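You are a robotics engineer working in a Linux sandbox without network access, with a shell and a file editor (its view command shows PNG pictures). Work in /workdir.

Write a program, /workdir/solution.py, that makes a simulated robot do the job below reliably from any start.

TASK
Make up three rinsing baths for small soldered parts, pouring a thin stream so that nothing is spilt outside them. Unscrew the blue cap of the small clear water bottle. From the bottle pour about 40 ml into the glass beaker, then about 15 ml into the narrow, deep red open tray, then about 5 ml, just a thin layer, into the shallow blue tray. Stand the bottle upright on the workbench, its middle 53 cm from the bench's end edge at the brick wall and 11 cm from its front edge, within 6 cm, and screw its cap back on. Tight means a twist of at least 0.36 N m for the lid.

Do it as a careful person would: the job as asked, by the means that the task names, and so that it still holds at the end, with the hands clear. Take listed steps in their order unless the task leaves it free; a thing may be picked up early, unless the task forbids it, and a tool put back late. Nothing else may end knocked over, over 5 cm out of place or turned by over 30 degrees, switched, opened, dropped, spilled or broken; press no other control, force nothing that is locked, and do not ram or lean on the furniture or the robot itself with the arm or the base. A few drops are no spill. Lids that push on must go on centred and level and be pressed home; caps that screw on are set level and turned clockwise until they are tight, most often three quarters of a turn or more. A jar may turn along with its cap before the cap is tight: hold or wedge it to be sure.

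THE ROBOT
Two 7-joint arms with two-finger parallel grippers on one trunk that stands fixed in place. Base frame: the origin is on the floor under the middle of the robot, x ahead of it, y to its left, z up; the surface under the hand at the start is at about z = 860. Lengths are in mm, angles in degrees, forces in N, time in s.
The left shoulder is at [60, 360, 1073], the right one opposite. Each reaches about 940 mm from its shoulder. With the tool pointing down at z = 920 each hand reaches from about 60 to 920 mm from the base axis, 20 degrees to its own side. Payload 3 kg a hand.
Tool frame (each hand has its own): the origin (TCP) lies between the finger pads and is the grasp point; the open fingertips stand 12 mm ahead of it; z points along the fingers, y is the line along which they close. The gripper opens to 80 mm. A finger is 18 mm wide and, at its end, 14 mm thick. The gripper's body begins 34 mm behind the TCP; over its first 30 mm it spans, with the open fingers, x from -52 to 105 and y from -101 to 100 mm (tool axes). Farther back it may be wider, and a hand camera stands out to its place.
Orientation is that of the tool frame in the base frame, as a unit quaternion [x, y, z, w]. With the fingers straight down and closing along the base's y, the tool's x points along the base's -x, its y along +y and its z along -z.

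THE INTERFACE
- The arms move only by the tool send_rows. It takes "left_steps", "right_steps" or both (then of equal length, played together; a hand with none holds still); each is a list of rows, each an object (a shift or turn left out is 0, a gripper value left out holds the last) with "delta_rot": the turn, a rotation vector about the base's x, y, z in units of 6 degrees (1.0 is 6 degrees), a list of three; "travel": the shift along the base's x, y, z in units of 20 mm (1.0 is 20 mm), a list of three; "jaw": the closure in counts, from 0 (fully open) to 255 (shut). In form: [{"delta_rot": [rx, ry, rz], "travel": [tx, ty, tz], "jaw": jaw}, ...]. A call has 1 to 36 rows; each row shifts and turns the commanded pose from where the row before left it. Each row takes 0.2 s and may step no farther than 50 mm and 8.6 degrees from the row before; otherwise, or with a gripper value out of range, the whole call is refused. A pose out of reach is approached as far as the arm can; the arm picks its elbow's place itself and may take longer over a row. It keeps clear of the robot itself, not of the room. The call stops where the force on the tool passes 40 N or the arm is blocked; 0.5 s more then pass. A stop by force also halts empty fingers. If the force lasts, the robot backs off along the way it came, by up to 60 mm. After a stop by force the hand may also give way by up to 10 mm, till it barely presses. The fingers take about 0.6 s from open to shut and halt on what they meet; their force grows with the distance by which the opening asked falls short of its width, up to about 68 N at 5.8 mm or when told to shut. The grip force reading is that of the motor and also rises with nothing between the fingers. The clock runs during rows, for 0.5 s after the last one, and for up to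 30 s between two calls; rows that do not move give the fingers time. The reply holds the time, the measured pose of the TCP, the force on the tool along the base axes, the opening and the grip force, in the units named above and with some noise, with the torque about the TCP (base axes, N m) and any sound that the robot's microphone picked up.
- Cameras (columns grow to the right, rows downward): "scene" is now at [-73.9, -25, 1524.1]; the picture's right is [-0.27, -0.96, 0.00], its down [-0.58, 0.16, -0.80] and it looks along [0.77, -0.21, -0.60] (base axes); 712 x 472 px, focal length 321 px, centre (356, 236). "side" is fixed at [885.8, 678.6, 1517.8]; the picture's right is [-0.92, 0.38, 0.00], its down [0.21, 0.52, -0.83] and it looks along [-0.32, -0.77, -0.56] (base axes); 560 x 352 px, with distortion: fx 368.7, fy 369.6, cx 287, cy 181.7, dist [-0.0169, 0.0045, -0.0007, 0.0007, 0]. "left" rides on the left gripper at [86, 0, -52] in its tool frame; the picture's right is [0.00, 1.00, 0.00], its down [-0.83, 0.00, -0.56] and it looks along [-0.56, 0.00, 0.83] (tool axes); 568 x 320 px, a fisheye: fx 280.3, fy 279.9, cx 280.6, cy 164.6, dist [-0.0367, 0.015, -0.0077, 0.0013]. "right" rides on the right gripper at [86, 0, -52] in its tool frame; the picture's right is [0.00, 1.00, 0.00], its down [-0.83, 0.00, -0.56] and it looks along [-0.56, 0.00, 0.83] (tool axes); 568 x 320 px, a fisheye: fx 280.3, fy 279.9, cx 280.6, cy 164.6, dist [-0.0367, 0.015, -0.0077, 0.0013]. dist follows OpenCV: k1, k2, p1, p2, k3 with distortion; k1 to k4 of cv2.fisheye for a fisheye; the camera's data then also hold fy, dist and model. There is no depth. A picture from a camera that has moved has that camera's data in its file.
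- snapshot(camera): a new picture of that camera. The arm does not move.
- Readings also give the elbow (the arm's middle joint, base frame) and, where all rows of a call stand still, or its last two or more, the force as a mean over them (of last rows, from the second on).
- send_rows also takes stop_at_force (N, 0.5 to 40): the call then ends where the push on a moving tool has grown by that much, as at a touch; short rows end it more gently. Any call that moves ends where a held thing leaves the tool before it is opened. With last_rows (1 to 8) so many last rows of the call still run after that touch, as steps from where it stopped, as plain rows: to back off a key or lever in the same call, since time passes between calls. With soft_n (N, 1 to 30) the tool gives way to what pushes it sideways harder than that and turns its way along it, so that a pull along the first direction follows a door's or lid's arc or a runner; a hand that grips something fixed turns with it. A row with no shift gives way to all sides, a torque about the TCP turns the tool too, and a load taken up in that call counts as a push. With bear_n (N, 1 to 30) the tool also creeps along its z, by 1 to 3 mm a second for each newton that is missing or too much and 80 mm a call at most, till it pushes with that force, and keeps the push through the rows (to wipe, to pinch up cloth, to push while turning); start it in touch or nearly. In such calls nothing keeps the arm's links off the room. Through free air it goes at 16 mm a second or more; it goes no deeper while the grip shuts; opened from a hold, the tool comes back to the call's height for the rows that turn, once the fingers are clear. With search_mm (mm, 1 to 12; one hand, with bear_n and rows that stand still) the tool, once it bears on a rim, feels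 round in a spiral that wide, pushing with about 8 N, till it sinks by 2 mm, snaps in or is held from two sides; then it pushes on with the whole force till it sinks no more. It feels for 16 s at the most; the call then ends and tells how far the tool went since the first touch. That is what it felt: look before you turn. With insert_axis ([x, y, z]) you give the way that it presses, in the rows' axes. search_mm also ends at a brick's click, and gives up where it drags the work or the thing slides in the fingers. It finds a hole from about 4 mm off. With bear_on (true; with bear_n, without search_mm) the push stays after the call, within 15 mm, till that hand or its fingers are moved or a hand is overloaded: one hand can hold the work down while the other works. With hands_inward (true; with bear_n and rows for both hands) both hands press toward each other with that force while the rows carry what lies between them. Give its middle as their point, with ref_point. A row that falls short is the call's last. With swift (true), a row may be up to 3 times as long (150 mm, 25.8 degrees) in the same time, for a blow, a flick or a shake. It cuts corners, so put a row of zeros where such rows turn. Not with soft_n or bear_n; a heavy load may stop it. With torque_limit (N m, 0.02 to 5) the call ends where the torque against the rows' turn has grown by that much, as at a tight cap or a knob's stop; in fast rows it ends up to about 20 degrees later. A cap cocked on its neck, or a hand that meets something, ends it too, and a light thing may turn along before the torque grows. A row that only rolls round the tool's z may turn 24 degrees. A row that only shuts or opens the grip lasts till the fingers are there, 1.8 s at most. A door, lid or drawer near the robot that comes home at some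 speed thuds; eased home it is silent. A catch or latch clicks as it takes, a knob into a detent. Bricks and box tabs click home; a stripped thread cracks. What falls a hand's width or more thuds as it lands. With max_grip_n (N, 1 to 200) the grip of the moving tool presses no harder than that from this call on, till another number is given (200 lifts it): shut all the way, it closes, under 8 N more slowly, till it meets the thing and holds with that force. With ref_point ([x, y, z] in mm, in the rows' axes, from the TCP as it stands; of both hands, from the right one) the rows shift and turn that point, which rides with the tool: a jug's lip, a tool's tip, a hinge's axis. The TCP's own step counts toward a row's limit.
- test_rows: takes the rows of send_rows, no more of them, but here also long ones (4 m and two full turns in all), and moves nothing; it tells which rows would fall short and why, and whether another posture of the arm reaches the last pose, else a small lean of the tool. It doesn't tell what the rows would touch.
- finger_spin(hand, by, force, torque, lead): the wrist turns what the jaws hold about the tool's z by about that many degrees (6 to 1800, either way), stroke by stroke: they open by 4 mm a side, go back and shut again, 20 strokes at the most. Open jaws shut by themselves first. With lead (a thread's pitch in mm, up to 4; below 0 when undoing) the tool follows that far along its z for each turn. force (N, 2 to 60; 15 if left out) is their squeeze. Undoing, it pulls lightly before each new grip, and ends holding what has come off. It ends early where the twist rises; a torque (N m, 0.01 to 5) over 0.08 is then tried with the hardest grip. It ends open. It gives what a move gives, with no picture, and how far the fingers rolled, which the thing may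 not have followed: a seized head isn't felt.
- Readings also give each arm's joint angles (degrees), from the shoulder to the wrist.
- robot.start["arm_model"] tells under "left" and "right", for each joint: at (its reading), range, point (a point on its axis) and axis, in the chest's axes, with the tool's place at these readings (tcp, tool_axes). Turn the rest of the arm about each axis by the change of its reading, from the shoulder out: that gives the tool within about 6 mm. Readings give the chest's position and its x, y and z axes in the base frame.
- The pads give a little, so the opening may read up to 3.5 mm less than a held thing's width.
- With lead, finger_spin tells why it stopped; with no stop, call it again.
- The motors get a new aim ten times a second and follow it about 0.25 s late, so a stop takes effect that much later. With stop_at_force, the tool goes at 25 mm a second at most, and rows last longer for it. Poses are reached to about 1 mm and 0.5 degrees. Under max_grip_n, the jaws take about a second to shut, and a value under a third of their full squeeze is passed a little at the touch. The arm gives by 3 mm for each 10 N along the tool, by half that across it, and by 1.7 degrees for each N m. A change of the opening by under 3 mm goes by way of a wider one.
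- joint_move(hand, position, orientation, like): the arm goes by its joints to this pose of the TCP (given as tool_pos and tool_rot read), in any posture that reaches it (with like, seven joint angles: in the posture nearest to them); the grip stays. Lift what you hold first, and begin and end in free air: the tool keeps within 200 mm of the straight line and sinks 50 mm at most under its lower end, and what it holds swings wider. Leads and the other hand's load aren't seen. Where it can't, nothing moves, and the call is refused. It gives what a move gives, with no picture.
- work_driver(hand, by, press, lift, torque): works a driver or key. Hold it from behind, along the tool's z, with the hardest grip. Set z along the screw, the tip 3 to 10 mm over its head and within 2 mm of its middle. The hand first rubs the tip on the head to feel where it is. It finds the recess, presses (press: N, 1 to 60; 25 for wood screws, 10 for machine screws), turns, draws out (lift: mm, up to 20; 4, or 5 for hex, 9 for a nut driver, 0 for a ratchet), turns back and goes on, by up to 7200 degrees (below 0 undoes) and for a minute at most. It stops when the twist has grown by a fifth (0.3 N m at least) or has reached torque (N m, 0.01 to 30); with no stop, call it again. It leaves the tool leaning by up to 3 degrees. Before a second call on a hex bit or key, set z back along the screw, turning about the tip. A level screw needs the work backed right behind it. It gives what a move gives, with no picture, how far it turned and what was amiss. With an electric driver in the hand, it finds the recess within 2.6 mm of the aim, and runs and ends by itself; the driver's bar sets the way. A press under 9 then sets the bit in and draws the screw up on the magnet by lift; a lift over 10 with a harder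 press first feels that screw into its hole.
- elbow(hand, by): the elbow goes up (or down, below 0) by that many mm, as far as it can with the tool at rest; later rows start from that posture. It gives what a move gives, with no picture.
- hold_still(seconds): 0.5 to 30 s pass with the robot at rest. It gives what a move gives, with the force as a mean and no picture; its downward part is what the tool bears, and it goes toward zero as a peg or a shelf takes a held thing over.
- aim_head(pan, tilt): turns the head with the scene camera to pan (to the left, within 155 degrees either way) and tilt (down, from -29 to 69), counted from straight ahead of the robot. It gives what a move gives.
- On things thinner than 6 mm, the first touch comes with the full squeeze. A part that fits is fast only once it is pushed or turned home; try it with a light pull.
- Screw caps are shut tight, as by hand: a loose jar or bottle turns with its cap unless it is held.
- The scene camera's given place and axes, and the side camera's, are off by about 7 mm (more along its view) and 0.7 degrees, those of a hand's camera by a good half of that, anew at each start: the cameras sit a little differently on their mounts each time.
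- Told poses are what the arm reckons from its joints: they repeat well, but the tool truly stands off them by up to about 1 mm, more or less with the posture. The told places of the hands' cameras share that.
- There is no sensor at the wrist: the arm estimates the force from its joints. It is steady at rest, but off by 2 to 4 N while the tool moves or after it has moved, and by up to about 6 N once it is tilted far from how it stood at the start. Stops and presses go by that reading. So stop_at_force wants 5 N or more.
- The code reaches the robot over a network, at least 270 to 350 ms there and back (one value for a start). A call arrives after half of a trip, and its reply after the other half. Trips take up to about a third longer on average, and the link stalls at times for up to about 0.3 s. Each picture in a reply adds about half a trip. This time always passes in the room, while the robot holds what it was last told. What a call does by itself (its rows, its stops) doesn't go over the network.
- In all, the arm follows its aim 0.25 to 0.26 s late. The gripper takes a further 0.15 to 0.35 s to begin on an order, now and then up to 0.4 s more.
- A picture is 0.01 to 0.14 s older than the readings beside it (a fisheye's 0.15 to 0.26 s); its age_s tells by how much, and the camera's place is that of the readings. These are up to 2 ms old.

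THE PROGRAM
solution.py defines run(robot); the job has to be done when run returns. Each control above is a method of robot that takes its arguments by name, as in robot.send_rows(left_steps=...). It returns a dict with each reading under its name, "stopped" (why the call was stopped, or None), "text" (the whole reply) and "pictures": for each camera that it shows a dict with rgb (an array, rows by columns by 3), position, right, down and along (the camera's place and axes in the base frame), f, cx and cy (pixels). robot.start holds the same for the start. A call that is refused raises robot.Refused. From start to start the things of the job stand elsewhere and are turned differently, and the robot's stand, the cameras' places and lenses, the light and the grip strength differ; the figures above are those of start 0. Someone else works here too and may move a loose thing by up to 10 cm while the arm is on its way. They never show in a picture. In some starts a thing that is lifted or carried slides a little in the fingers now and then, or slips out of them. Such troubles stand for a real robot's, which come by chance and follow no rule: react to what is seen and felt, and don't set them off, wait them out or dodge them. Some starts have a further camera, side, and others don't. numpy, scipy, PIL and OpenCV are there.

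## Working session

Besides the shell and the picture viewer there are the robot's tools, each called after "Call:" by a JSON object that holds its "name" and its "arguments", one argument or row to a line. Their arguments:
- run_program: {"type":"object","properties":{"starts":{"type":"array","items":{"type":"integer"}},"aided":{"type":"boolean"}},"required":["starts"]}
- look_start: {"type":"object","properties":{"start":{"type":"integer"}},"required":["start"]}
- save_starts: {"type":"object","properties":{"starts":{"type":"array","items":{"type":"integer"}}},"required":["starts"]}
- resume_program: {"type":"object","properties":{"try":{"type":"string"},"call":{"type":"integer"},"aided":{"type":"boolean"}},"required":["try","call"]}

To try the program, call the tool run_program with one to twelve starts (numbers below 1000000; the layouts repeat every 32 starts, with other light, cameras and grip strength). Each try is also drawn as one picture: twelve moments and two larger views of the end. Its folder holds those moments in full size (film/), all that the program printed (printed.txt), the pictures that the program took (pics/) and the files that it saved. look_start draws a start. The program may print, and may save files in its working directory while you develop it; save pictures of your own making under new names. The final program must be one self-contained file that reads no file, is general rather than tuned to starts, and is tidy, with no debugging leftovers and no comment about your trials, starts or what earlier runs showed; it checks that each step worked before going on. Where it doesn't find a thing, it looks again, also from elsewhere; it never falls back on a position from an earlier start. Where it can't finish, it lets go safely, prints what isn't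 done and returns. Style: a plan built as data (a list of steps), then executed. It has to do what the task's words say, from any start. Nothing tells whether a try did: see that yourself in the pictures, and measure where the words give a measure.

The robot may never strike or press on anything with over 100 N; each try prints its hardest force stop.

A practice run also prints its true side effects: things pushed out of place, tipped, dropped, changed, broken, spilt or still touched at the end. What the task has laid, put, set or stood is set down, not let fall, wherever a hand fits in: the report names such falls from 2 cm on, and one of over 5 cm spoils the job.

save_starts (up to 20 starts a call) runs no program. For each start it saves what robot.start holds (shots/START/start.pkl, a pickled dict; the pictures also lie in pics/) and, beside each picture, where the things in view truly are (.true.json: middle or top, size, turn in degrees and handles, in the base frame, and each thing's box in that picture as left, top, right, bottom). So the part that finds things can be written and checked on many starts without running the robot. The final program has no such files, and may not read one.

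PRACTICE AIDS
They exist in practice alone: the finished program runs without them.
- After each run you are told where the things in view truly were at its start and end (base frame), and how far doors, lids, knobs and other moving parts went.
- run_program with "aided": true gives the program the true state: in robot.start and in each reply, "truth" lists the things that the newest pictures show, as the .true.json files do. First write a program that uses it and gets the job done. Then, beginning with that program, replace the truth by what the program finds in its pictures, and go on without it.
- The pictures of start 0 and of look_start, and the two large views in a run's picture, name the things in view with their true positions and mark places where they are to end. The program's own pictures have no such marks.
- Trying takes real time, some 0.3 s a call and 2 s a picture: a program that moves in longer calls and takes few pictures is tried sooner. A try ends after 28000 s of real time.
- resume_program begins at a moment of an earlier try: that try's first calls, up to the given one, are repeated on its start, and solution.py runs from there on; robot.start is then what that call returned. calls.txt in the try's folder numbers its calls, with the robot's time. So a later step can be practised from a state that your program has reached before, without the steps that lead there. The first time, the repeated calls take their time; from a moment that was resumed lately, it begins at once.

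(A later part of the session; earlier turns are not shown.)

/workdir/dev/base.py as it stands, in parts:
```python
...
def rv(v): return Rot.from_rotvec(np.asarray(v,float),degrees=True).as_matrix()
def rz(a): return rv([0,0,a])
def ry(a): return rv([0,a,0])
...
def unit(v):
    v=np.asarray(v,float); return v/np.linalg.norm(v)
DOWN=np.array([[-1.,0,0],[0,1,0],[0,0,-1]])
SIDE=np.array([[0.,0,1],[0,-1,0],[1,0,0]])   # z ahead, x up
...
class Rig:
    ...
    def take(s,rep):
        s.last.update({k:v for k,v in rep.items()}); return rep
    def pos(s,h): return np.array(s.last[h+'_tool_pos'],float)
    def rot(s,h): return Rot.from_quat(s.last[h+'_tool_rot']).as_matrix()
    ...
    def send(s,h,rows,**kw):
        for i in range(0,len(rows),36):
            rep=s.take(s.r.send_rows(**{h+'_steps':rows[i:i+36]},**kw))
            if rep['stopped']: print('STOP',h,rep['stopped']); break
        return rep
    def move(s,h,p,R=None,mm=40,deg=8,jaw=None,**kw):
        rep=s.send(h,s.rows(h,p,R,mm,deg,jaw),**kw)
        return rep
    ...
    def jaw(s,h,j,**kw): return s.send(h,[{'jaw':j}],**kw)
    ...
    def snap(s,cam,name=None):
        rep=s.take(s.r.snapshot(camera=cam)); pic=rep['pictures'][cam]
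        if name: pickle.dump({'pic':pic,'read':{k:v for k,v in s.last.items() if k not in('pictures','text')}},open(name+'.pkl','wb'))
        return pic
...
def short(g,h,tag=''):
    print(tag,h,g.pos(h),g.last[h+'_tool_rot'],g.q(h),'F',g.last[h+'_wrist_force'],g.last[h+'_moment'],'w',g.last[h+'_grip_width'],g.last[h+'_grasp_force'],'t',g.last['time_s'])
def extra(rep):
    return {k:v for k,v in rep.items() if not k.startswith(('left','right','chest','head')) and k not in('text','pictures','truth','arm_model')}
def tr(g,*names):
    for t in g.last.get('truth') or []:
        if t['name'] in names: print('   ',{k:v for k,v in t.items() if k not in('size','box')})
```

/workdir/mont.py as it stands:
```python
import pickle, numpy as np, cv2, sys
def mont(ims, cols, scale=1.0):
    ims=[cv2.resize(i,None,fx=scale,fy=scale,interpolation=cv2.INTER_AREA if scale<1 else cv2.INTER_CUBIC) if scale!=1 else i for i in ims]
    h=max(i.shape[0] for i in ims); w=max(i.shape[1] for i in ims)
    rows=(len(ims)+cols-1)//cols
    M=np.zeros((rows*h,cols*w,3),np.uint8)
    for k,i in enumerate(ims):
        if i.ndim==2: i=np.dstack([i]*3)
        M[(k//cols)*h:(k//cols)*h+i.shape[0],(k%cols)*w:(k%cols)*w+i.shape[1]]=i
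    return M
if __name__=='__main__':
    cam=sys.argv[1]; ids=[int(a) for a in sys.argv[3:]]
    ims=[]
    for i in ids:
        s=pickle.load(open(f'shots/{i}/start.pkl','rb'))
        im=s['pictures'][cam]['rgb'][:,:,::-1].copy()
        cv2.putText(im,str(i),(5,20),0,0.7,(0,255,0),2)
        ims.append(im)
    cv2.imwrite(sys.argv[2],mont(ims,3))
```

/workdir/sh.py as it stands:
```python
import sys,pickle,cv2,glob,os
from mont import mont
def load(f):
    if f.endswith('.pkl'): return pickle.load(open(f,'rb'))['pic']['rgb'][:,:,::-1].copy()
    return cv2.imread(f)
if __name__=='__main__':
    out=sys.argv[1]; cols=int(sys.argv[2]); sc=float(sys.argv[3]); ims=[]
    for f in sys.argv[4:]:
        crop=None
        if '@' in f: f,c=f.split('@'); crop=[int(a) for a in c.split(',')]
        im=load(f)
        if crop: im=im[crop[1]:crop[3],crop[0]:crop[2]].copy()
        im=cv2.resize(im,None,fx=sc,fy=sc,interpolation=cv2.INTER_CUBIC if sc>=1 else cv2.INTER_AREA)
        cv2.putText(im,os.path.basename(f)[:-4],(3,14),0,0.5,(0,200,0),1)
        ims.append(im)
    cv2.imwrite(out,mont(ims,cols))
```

View /workdir/v/a.png

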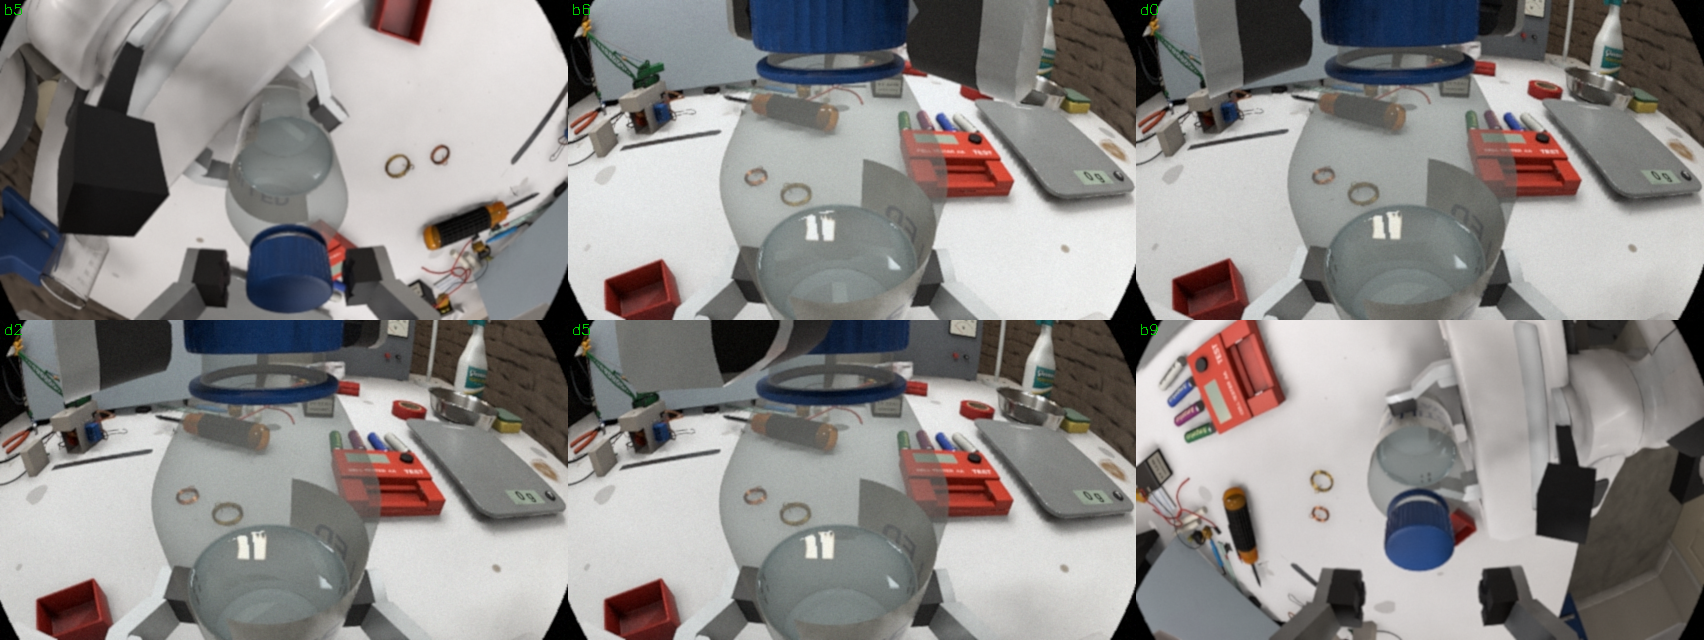

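```bash
cd /workdir; cat >> dev/base.py <<'E'
def path(g,h,poses,mm=40,deg=8,**kw):
    rows=[];p0=g.pos(h);R0=g.rot(h)
    for p,R in poses:
        rows+=g.rows(h,p,R,mm,deg,None,p0,R0); p0=np.array(p,float);R0=R
    return g.send(h,rows,**kw)
def look_pose(cam_pos,target,roll=0,up=(0,0,1)):
    """tool pose that puts the hand camera at cam_pos looking at target; picture upside down (camera under the hand) unless roll=180"""
    a=unit(np.array(target,float)-cam_pos); r=unit(np.cross(up,a)); r=rv(a*roll)@r; d=np.cross(a,r)
    Rc=np.array([r,d,a]).T; T=np.array([[0,1,0],[-0.8278,0,-0.561],[-0.561,0,0.8278]]).T
    R=Rc@T.T
    U,_,V=np.linalg.svd(R);R=U@V
    return np.array(cam_pos,float)-R@[86,0,-52],R
E
cat > dev/e3.py <<'E'
def run(robot):
    g=Rig(robot)
    g.move('left',[767,103,1080],DOWN)
    g.move('left',[767,103,1011],DOWN,mm=15)
    g.jaw('left',255,max_grip_n=30); short(g,'left')
    g.move('left',[767,103,1040],DOWN,mm=5,stop_at_force=8); short(g,'left')
    g.snap('right','a0'); g.snap('left','a1'); tr(g,'lid')
    g.move('left',[700,350,1040],DOWN)
    g.move('left',[700,350,885],DOWN)
    g.move('left',[700,350,868],DOWN,mm=3,stop_at_force=6); short(g,'left')
    g.jaw('left',100); g.move('left',[700,350,1000],DOWN); g.snap('left','a2'); tr(g,'lid')
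    g.jaw('right',0); g.move('right',[768,103,937],SIDE,mm=10); g.jaw('right',255,max_grip_n=50); short(g,'right')
    g.snap('right','a3'); tr(g,'water bottle')
    L=148-(g.pos('right')[2]-860)
    g.move('right',[768,103,1060],SIDE,mm=15); short(g,'right'); g.snap('right','a4')
    lip=np.array([L,0,11.])
    psi=-10
    def pose(th,P): 
        R=rz(psi)@ry(th)@SIDE; return np.array(P)-R@lip,R
    K=np.array([701,-206,955.])
    path(g,'right',[pose(0,K+[0,0,175])],mm=20,deg=3); short(g,'right')
    path(g,'right',[pose(t,K+[0,0,25+150*math.cos(math.radians(t))**1.5]) for t in range(3,63,3)],mm=20,deg=3.1); short(g,'right')
    p,R=look_pose(np.array([760,0,990.]),K+[0,0,-20])
    g.move('left',[700,200,1050],rz(-80)@DOWN)
    g.move('left',p,R); short(g,'left')
    for t in range(62,86,2):
        path(g,'right',[pose(t,K+[0,0,25+150*math.cos(math.radians(t))**1.5])],mm=5,deg=1); 
        rep=g.take(robot.hold_still(seconds=2)); short(g,'right',t); print(extra(rep))
        g.snap('left','l%d'%t); g.snap('right','r%d'%t); tr(g,'water bottle','lab beaker')
E
cat dev/base.py dev/e3.py > solution.py
```

```text
(no output)
```

Call:
{"name": "resume_program", "arguments": {
  "try": "006_start0",
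  "call": 30,
  "aided": true
}}

```text
start 0: the program ran to its end; ended at 236 s after 70 calls; force stops 0; side effects: water bottle tipped; water bottle is still touched; picture: runs/007_start0/film.png
truly, at the start (base frame, mm): water bottle middle [768.0, 103.0, 934.0], turned -18.0 degrees; lab beaker middle [701.0, -206.0, 907.0], turned 143.0 degrees; small red tray middle [762.0, 224.0, 870.0], turned 35.0 degrees; blue load tray middle [682.0, 181.0, 864.0], turned -62.0 degrees; workbench right end top [780.0, -120.0, 860.0], turned -90.0 degrees; vice jaw middle [545.0, -320.0, 930.0], slid to 0.0 (shut 0.0, open 80.0); vice screw bar middle [470.0, -320.0, 906.0], turned to 0.0 degrees (shut 0.0, open 200.0); lid middle [768.0, 103.0, 1003.0], turned -18.0 degrees; parts scale tare button middle [879.0, -215.0, 879.0], slid to -0.0 (shut 0.0, open 2.0)
truly, at the end (base frame, mm): water bottle middle [627.0, -193.0, 988.0], turned -79.0 degrees; lab beaker middle [701.0, -206.0, 907.0], turned 143.0 degrees; small red tray middle [762.0, 224.0, 870.0], turned 35.0 degrees; blue load tray middle [682.0, 181.0, 864.0], turned -62.0 degrees; workbench right end top [780.0, -120.0, 860.0], turned -90.0 degrees; vice jaw middle [545.0, -320.0, 930.0], slid to 0.0 (shut 0.0, open 80.0); vice screw bar middle [470.0, -320.0, 906.0], turned to 0.0 degrees (shut 0.0, open 200.0); parts scale tare button middle [879.0, -215.0, 879.0], slid to -0.0 (shut 0.0, open 2.0); test button middle [935.0, -22.0, 884.0], slid to -0.0 (shut 0.0, open 3.0); cell tester middle [915.0, 5.0, 871.0], turned -90.0 degrees; parts scale middle [965.0, -160.0, 869.0], turned -90.0 degrees; AA cell middle [1000.0, -40.0, 867.0], turned 9.0 degrees; AA cell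 middle [996.0, -14.0, 867.0], turned 4.0 degrees; brass wire coil middle [880.0, 144.0, 862.0], turned 130.0 degrees; AA cell middle [1000.0, 12.0, 867.0], turned -1.0 degrees; AA cell middle [996.0, 38.0, 867.0], turned -6.0 degrees
truly, parts that move: vice jaw slides from 0 (shut) to 80 (open) mm: 0 at the start, 0 to 0 on the way, 0 at the end; vice screw bar turns from 0 (shut) to 200 (open) degrees: 0 at the start, 0 to 0 on the way, 0 at the end; parts scale tare button slides from 0 (shut) to 2 (open) mm: -0 at the start, -0 to -0 on the way, -0 at the end; test button slides from 0 (shut) to 3 (open) mm: -0 at the start, -0 to -0 on the way, -0 at the end; hoist line slides from -30 (shut) to 46 (open) mm: 0 at the start, 0 to 0 on the way, 0 at the end; hoist line slides from -44 (shut) to 69 (open) mm: 0 at the start, 0 to 0 on the way, 0 at the end; crane hook turns from -100 (shut) to 100 (open) degrees: -0 at the start, -0 to -0 on the way, -0 at the end
7 40.7 t 209.3
{'stopped': None, 'time_s': 209.3}
    {'name': 'water bottle', 'centre': [627.0, -193.0, 992.0], 'yaw': -55.0, 'tilt': 74, 'foot_top_z': [938.0, 1045.0]}
    {'name': 'lab beaker', 'centre': [701.0, -206.0, 907.0], 'yaw': 143.0, 'tilt': 0, 'foot_top_z': [860.0, 955.0]}
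76 right [ 630.5 -192.8  991.2] [0.989, -0.087, 0.122, 0.009] [  12.2    8.1    5.1  124.6  -12.1   35.3 -143.7] F [0.5, -1.2, 0.3] [0.05, -0.21, 0.1] w 53.7 40.7 t 214.4
{'stopped': None, 'time_s': 214.4}
    {'name': 'water bottle', 'centre': [628.0, -192.0, 990.0], 'yaw': -58.0, 'tilt': 76, 'foot_top_z': [939.0, 1042.0]}
    {'name': 'lab beaker', 'centre': [701.0, -206.0, 907.0], 'yaw': 143.0, 'tilt': 0, 'foot_top_z': [860.0, 955.0]}
78 right [ 629.9 -193.6  989.7] [0.991, -0.086, 0.102, 0.01] [  11.8    8.7    5.4  123.2  -10.2   38.1 -145.5] F [0.8, 0.0, 0.0] [0.01, -0.17, 0.06] w 53.7 40.8 t 219.5
{'stopped': None, 'time_s': 219.5}
    {'name': 'water bottle', 'centre': [628.0, -193.0, 989.0], 'yaw': -63.0, 'tilt': 78, 'foot_top_z': [940.0, 1038.0]}
    {'name': 'lab beaker', 'centre': [701.0, -206.0, 907.0], 'yaw': 143.0, 'tilt': 0, 'foot_top_z': [860.0, 955.0]}
80 right [ 629.6 -193.4  989.5] [0.992, -0.086, 0.088, 0.007] [  11.5    9.1    5.7  122.2   -8.4   40.  -147. ] F [-0.2, -0.6, -0.6] [0.07, -0.28, 0.07] w 53.7 40.8 t 224.4
{'stopped': None, 'time_s': 224.4}
    {'name': 'water bottle', 'centre': [627.0, -193.0, 989.0], 'yaw': -66.0, 'tilt': 80, 'foot_top_z': [942.0, 1036.0]}
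    {'name': 'lab beaker', 'centre': [701.0, -206.0, 907.0], 'yaw': 143.0, 'tilt': 0, 'foot_top_z': [860.0, 955.0]}
82 right [ 629.8 -193.7  988.9] [0.994, -0.086, 0.07, 0.006] [  11.2    9.9    5.9  120.7   -7.    42.4 -148.3] F [-0.4, -0.2, 0.6] [-0.03, -0.33, 0.05] w 53.7 41.0 t 229.6
{'stopped': None, 'time_s': 229.6}
    {'name': 'water bottle', 'centre': [627.0, -193.0, 988.0], 'yaw': -72.0, 'tilt': 82, 'foot_top_z': [943.0, 1032.0]}
    {'name': 'lab beaker', 'centre': [701.0, -206.0, 907.0], 'yaw': 143.0, 'tilt': 0, 'foot_top_z': [860.0, 955.0]}
84 right [ 629.5 -193.2  988.6] [0.995, -0.086, 0.05, 0.007] [  10.9   10.6    6.2  119.    -5.6   45.5 -149.4] F [0.5, -0.4, 1.2] [0.08, -0.18, 0.05] w 53.7 40.6 t 234.8
{'stopped': None, 'time_s': 234.8}
    {'name': 'water bottle', 'centre': [627.0, -193.0, 988.0], 'yaw': -79.0, 'tilt': 84, 'foot_top_z': [946.0, 1030.0]}
    {'name': 'lab beaker', 'centre': [701.0, -206.0, 907.0], 'yaw': 143.0, 'tilt': 0, 'foot_top_z': [860.0, 955.0]}
```

```bash
cd /workdir; cut -c1-200 runs/007_start0/printed.txt | grep -v -e "lab beaker" -e "'stopped': None" | head -20; R=runs/007_start0; python3 sh.py v/a.png 3 1.0 $R/a0.pkl $R/a1.pkl $R/a2.pkl $R/a3.pkl $R/r62.pkl $R/r76.pkl $R/r80.pkl $R/r82.pkl $R/r84.pkl $R/l76.pkl $R/l80.pkl $R/l84.pkl
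```

```text
 left [ 767.4  103.  1012.3] [-0.004, 1.0, 0.0, 0.001] [18.8 42.1  1.8 64.9 -1.3 73.  21.1] F [1.5, -0.5, 1.0] [0.02, 0.11, -0.06] w 28.9 27.2 t 138.2
 left [ 767.4  103.2 1039.7] [0.0, 1.0, 0.0, 0.002] [18.8 41.6  1.9 61.8 -1.3 76.5 20.6] F [1.1, -0.7, -0.1] [-0.06, 0.11, -0.03] w 28.9 26.6 t 140.3
    {'name': 'lid', 'centre': [767.0, 103.0, 1034.0], 'yaw': 164.0, 'tilt': 0, 'foot_top_z': [1026.0, 1042.0]}
STOP left stopped in row 6 (left hand): the force on the tool changed by as much as was asked; the commanded pose now lies on the row's line, as far along as the tool got
 left [699.8 350.1 873.7] [0.0, 1.0, 0.0, -0.001] [  3.1  30.1  -2.4 106.9   1.7  43.1  -0.2] F [0.5, 1.6, 0.7] [-0.24, -0.06, -0.11] w 28.9 26.5 t 147.3
    {'name': 'lid', 'centre': [699.0, 350.0, 868.0], 'yaw': 164.0, 'tilt': 0, 'foot_top_z': [860.0, 876.0]}
 right [768.1 103.2 936.4] [0.707, -0.001, 0.707, 0.001] [  33.5   53.7    8.3   77.9 -132.7   57.4  -38.9] F [2.3, -1.0, 3.0] [0.07, 0.23, 0.21] w 53.7 41.4 t 156.3
    {'name': 'water bottle', 'centre': [767.0, 104.0, 934.0], 'yaw': -15.0, 'tilt': 0, 'foot_top_z': [860.0, 1008.0]}
 right [ 768.   102.9 1060.1] [0.707, 0.002, 0.707, -0.002] [  32.4   41.7    8.5   80.9 -127.3   51.   -46.9] F [1.1, -1.0, 1.5] [0.05, 0.28, 0.19] w 53.7 40.7 t 159.5
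 right [ 689.4 -204.1 1058.2] [0.704, -0.061, 0.705, 0.06] [  22.2    9.1   -1.8  129.4 -141.9   55.1  -23.6] F [1.3, -0.7, 0.9] [0.05, 0.23, 0.2] w 53.7 40.8 t 163.9
 right [ 634.4 -194.5 1006.5] [0.962, -0.085, 0.259, 0.024] [  15.2    4.9    0.3  130.9  -38.3   20.8 -121.2] F [0.1, -0.5, 1.7] [0.2, 0.1, 0.11] w 53.7 40.5 t 168.8
 left [ 732.6  -95.2 1009.8] [0.746, 0.564, -0.282, 0.214] [ 10.1  56.2  30.9  55.   17.   65.2 -85.3] F [1.7, -2.1, 1.0] [0.27, 0.02, -0.33] w 49.0 0.1 t 174.9
62 right [ 633.5 -194.2 1004.5] [0.967, -0.083, 0.24, 0.024] [  14.8    5.2    1.2  130.4  -33.7   22.6 -125.4] F [0.8, -0.5, 1.4] [0.12, 0.13, 0.12] w 53.7 41.2 t 179.1
    {'name': 'water bottle', 'centre': [631.0, -194.0, 1003.0], 'yaw': -41.0, 'tilt': 62, 'foot_top_z': [937.0, 1068.0]}
64 right [ 632.2 -194.2 1001.8] [0.97, -0.084, 0.225, 0.017] [  14.3    5.4    1.9  130.3  -29.2   23.1 -129. ] F [2.4, -0.9, 0.3] [0.12, 0.13, 0.15] w 53.7 40.9 t 184.1
    {'name': 'water bottle', 'centre': [630.0, -193.0, 1000.0], 'yaw': -41.0, 'tilt': 64, 'foot_top_z': [937.0, 1064.0]}
66 right [ 632.4 -194.2  999.7] [0.975, -0.089, 0.205, 0.019] [  14.     5.9    2.6  129.2  -25.4   25.7 -132. ] F [1.2, -0.4, 0.6] [0.03, 0.1, 0.03] w 53.7 40.5 t 189.2
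    {'name': 'water bottle', 'centre': [630.0, -194.0, 998.0], 'yaw': -44.0, 'tilt': 66, 'foot_top_z': [937.0, 1059.0]}
68 right [ 632.2 -193.4  997.5] [0.978, -0.084, 0.189, 0.018] [  13.7    6.3    3.2  128.4  -22.5   27.4 -135. ] F [1.9, -1.2, 0.9] [0.22, 0.04, 0.1] w 53.7 40.8 t 194.1
    {'name': 'water bottle', 'centre': [630.0, -193.0, 996.0], 'yaw': -46.0, 'tilt': 68, 'foot_top_z': [936.0, 1056.0]}
```

View /workdir/v/a.png

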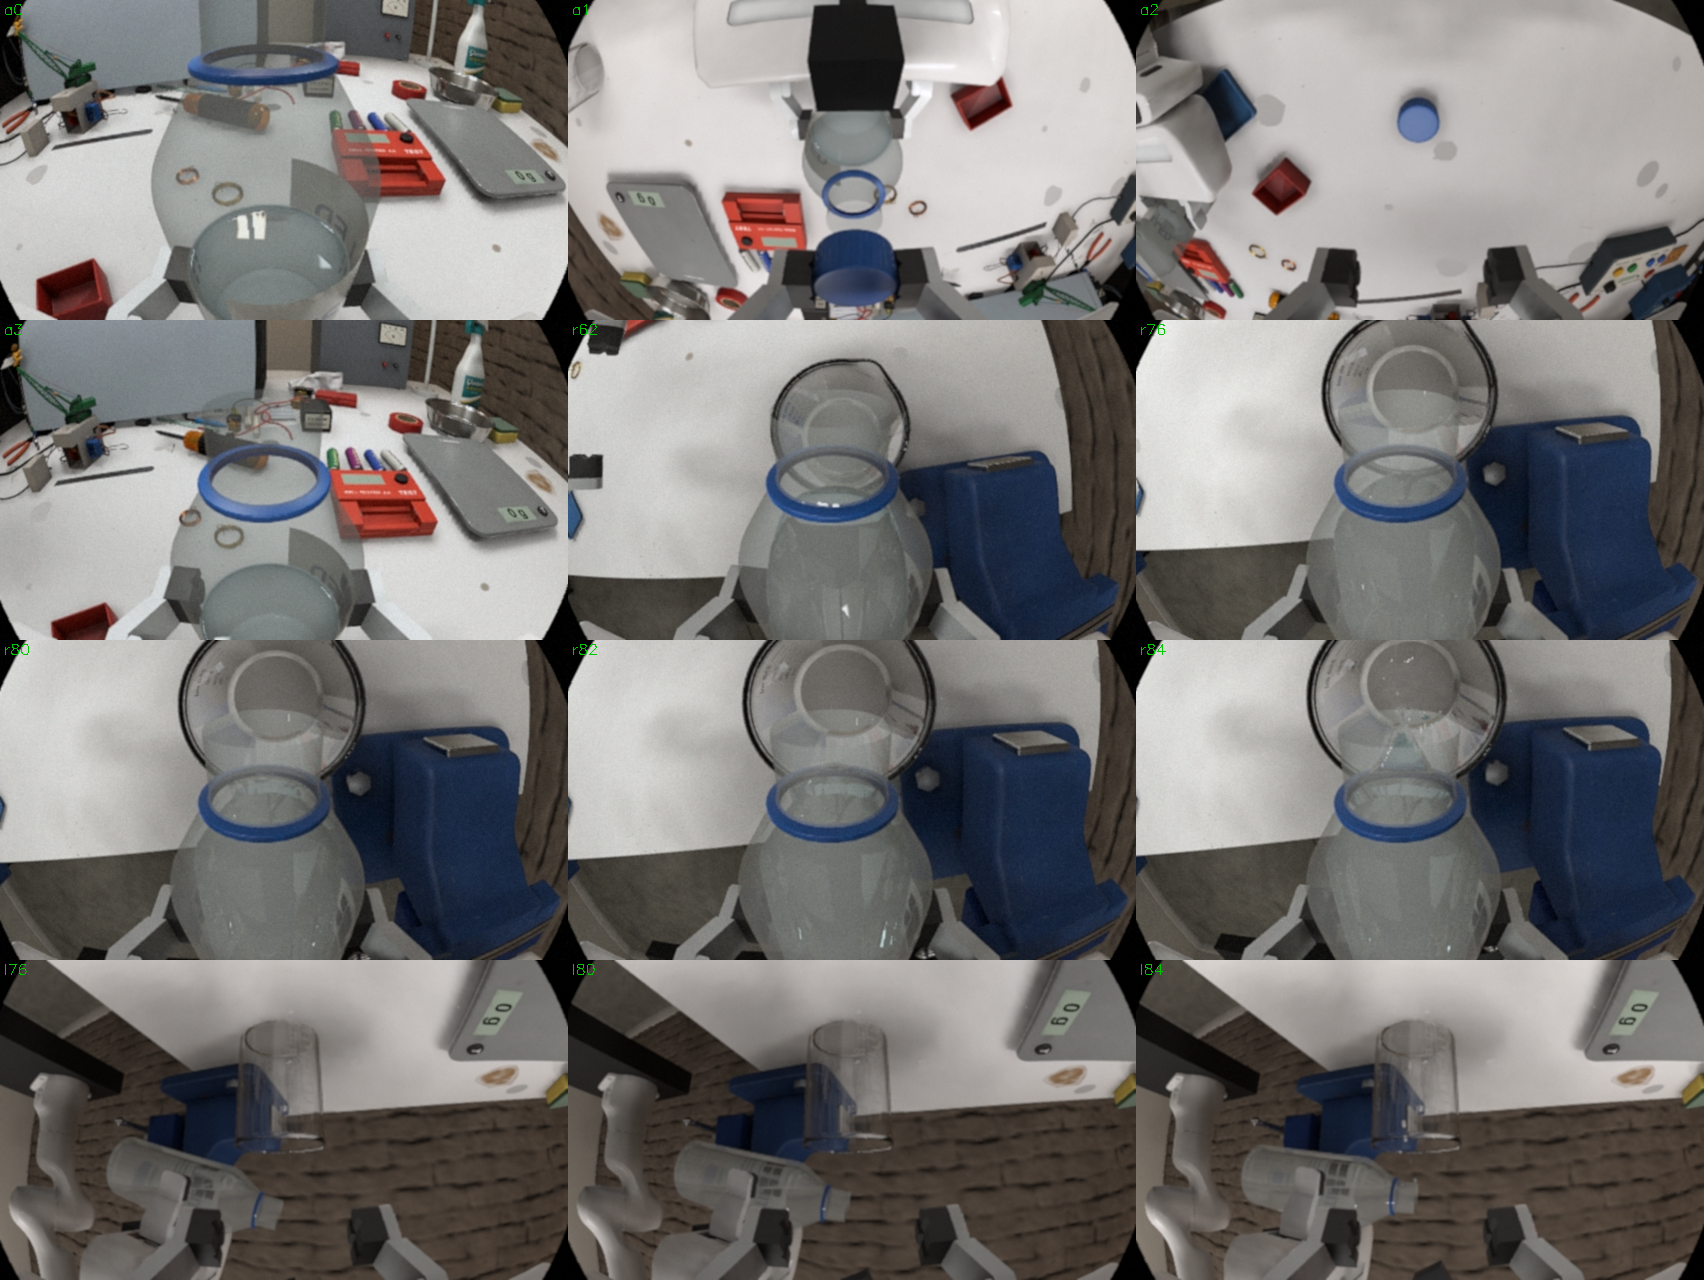

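```bash
cd /workdir; cat > dev/e4.py <<'E'
def run(robot):
    g=Rig(robot)
    lip=np.array([71.6,0,11.]); psi=-10
    def pose(th,P): 
        R=rz(psi)@ry(th)@SIDE; return np.array(P)-R@lip,R
    K=np.array([701,-206,955.])
    p,R=look_pose(np.array([720,-70,950.]),K+[0,0,-30])
    g.move('left',p+[0,30,20],R); short(g,'left')
    for t in (84,85,86,87,88,89,90):
        path(g,'right',[pose(t,K+[0,0,30])],mm=5,deg=0.5)
        for k in range(3):
            g.snap('right','r%d_%d'%(t,k)); g.snap('left','l%d_%d'%(t,k))
            rep=g.take(robot.hold_still(seconds=3)); short(g,'right',t); 
            if len(extra(rep))>2: print(extra(rep))
    tr(g,'water bottle','lab beaker')
E
cat dev/base.py dev/e4.py > solution.py;  R=runs/007_start0; python3 sh.py v/a.png 3 2.5 $R/r{76,80,82,84}.pkl@160,0,400,240 $R/l{82,84}.pkl@100,40,340,280
```

```text
(no output)
```

Call:
{"name": "resume_program", "arguments": {
  "try": "007_start0",
  "call": 100,
  "aided": true
}}

```text
start 0: the program ran to its end; ended at 345 s after 71 calls; force stops 0; side effects: water bottle tipped; water bottle is still touched; picture: runs/008_start0/film.png
truly, at the start (base frame, mm): water bottle middle [768.0, 103.0, 934.0], turned -18.0 degrees; lab beaker middle [701.0, -206.0, 907.0], turned 143.0 degrees; small red tray middle [762.0, 224.0, 870.0], turned 35.0 degrees; blue load tray middle [682.0, 181.0, 864.0], turned -62.0 degrees; workbench right end top [780.0, -120.0, 860.0], turned -90.0 degrees; vice jaw middle [545.0, -320.0, 930.0], slid to 0.0 (shut 0.0, open 80.0); vice screw bar middle [470.0, -320.0, 906.0], turned to 0.0 degrees (shut 0.0, open 200.0); lid middle [768.0, 103.0, 1003.0], turned -18.0 degrees; parts scale tare button middle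 [879.0, -215.0, 879.0], slid to -0.0 (shut 0.0, open 2.0)
truly, at the end (base frame, mm): water bottle middle [628.0, -193.0, 994.0], turned -98.0 degrees; lab beaker middle [701.0, -206.0, 907.0], turned 143.0 degrees; small red tray middle [762.0, 224.0, 870.0], turned 35.0 degrees; blue load tray middle [682.0, 181.0, 864.0], turned -62.0 degrees; workbench right end top [780.0, -120.0, 860.0], turned -90.0 degrees; vice jaw middle [545.0, -320.0, 930.0], slid to 0.0 (shut 0.0, open 80.0); vice screw bar middle [470.0, -320.0, 906.0], turned to 0.0 degrees (shut 0.0, open 200.0); parts scale tare button middle [879.0, -215.0, 879.0], slid to -0.0 (shut 0.0, open 2.0); test button middle [935.0, -22.0, 884.0], slid to -0.0 (shut 0.0, open 3.0); cell tester middle [915.0, 5.0, 871.0], turned -90.0 degrees; parts scale middle [965.0, -160.0, 869.0], turned -90.0 degrees; AA cell middle [1000.0, -40.0, 867.0], turned 9.0 degrees; AA cell middle [996.0, -14.0, 867.0], turned 4.0 degrees; brass wire coil middle [880.0, 144.0, 862.0], turned 130.0 degrees; AA cell middle [1000.0, 12.0, 867.0], turned -1.0 degrees; AA cell middle [996.0, 38.0, 867.0], turned -6.0 degrees
truly, parts that move: vice jaw slides from 0 (shut) to 80 (open) mm: 0 at the start, 0 to 0 on the way, 0 at the end; vice screw bar turns from 0 (shut) to 200 (open) degrees: 0 at the start, 0 to 0 on the way, 0 at the end; parts scale tare button slides from 0 (shut) to 2 (open) mm: -0 at the start, -0 to -0 on the way, -0 at the end; test button slides from 0 (shut) to 3 (open) mm: -0 at the start, -0 to -0 on the way, -0 at the end; hoist line slides from -30 (shut) to 46 (open) mm: 0 at the start, 0 to 0 on the way, 0 at the end; hoist line slides from -44 (shut) to 69 (open) mm: 0 at the start, 0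 to 0 on the way, 0 at the end; crane hook turns from -100 (shut) to 100 (open) degrees: -0 at the start, -0 to -0 on the way, -0 at the end
-193.6  990.3] [0.995, -0.088, 0.035, 0.005] [  10.5   11.1    6.4  117.8   -4.4   47.7 -150.2] F [-15.7, -22.7, -7.5] [0.42, -1.01, 1.09] w 53.7 40.5 t 283.5
87 right [ 629.9 -193.9  991.8] [0.996, -0.088, 0.026, 0.004] [  10.3   11.5    6.5  116.6   -3.8   49.5 -150.8] F [-15.1, -21.4, -7.5] [0.29, -0.78, 1.01] w 53.7 40.8 t 289.6
87 right [ 629.9 -193.9  991.8] [0.996, -0.088, 0.026, 0.004] [  10.3   11.5    6.5  116.6   -3.8   49.5 -150.8] F [-15.1, -21.3, -7.5] [0.27, -0.81, 1.0] w 53.7 40.5 t 294.4
87 right [ 629.9 -193.9  991.8] [0.996, -0.088, 0.026, 0.004] [  10.3   11.5    6.5  116.6   -3.8   49.5 -150.8] F [-15.0, -21.3, -7.9] [0.29, -0.79, 1.0] w 53.7 41.1 t 299.0
88 right [ 630.5 -193.7  993.6] [0.996, -0.087, 0.015, 0.003] [  10.1   11.9    6.7  115.5   -2.9   51.3 -151.6] F [-15.0, -23.2, -9.1] [0.26, -0.84, 0.97] w 53.7 40.5 t 305.1
88 right [ 630.5 -193.7  993.6] [0.996, -0.087, 0.015, 0.003] [  10.1   11.9    6.7  115.5   -2.9   51.3 -151.6] F [-14.9, -23.2, -9.1] [0.3, -0.84, 0.95] w 53.7 40.7 t 309.8
88 right [ 630.5 -193.7  993.6] [0.996, -0.087, 0.015, 0.003] [  10.1   11.9    6.7  115.4   -2.9   51.3 -151.6] F [-14.8, -23.0, -9.2] [0.27, -0.82, 0.93] w 53.7 40.3 t 314.5
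89 right [ 630.5 -193.5  994.4] [0.996, -0.087, 0.007, 0.003] [   9.9   12.2    6.7  114.7   -2.6   52.6 -152. ] F [-14.0, -23.7, -9.4] [0.34, -0.65, 0.93] w 53.6 40.2 t 320.5
89 right [ 630.5 -193.5  994.4] [0.996, -0.087, 0.007, 0.003] [   9.9   12.2    6.7  114.7   -2.6   52.6 -152. ] F [-13.8, -23.7, -9.5] [0.36, -0.61, 0.92] w 53.7 40.3 t 325.3
89 right [ 630.5 -193.5  994.4] [0.996, -0.087, 0.007, 0.003] [   9.9   12.2    6.7  114.7   -2.6   52.6 -152. ] F [-13.8, -23.6, -9.6] [0.36, -0.64, 0.94] w 53.7 39.7 t 329.9
90 right [ 630.3 -193.4  995.2] [0.996, -0.087, 0.002, 0.0] [   9.8   12.3    6.9  114.3   -1.9   53.2 -152.4] F [-13.3, -23.7, -12.1] [0.15, -0.53, 0.9] w 53.6 40.6 t 335.9
90 right [ 630.3 -193.4  995.2] [0.996, -0.087, 0.002, 0.0] [   9.8   12.3    6.9  114.3   -1.9   53.2 -152.4] F [-13.2, -23.5, -12.0] [0.13, -0.51, 0.89] w 53.6 40.7 t 340.6
90 right [ 630.3 -193.4  995.2] [0.996, -0.087, 0.002, 0.0] [   9.8   12.3    6.9  114.3   -1.9   53.2 -152.4] F [-13.3, -23.4, -12.0] [0.12, -0.51, 0.89] w 53.6 40.1 t 345.3
    {'name': 'water bottle', 'centre': [628.0, -193.0, 994.0], 'yaw': -98.0, 'tilt': 89, 'foot_top_z': [959.0, 1029.0]}
    {'name': 'lab beaker', 'centre': [701.0, -206.0, 907.0], 'yaw': 143.0, 'tilt': 0, 'foot_top_z': [860.0, 955.0]}
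```

View /workdir/v/a.png

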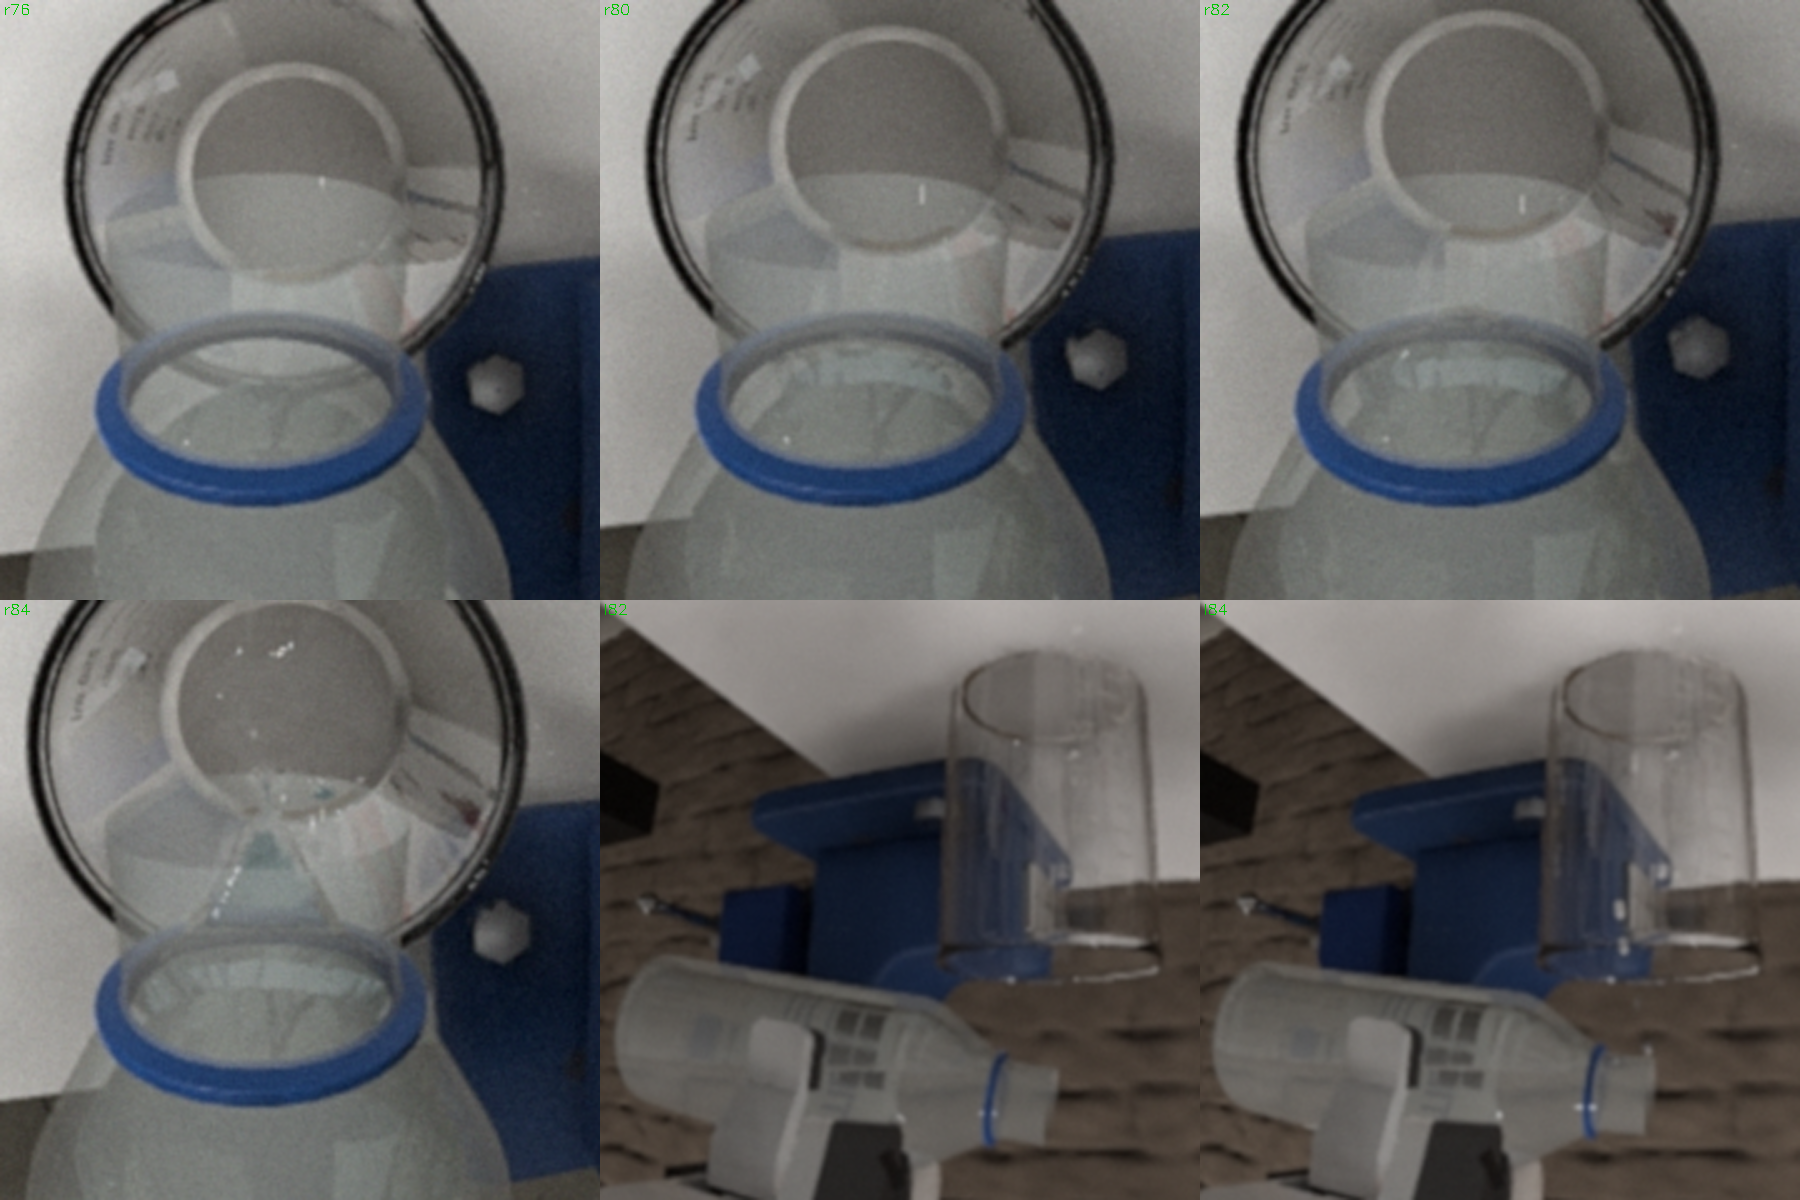

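```bash
cd /workdir; head -5 runs/008_start0/printed.txt | cut -c1-250; R=runs/008_start0; python3 sh.py v/a.png 6 1.5 $R/r{84_0,84_2,85_0,85_1,85_2,86_0,86_1,86_2,88_0,88_2,90_0,90_2}.pkl@190,0,390,200;  python3 sh.py v/b.png 3 1.8 $R/l{84_0,86_0,86_2,88_0,90_0,90_2}.pkl@120,40,450,320
```

```text
 left [ 713.  -126.5  998. ] [0.697, 0.599, -0.301, 0.254] [  8.7  52.4  33.7  67.6  22.7  51.1 -83.8] F [10.7, 16.6, 5.5] [-0.35, 0.48, -1.4] w 49.0 0.1 t 236.9
84 right [ 628.8 -195.2  986.7] [0.995, -0.083, 0.053, 0.001] [  10.5   10.4    6.3  119.8   -5.    44.3 -150.4] F [-12.5, -23.4, -4.7] [0.84, -0.79, 1.1] w 53.7 40.3 t 242.9
84 right [ 628.8 -195.2  986.7] [0.995, -0.083, 0.053, 0.001] [  10.5   10.4    6.3  119.8   -5.    44.3 -150.4] F [-12.7, -23.1, -4.7] [0.83, -0.81, 1.11] w 53.7 41.3 t 247.6
84 right [ 628.8 -195.2  986.7] [0.995, -0.083, 0.053, 0.001] [  10.5   10.4    6.3  119.8   -5.    44.3 -150.4] F [-12.7, -23.0, -4.7] [0.82, -0.8, 1.11] w 53.7 41.0 t 252.3
85 right [ 630.  -193.5  989.2] [0.995, -0.085, 0.046, 0.006] [  10.7   10.9    6.3  118.5   -5.2   46.2 -149.9] F [-16.2, -23.1, -6.3] [0.51, -1.1, 1.21] w 53.7 40.7 t 258.5
```

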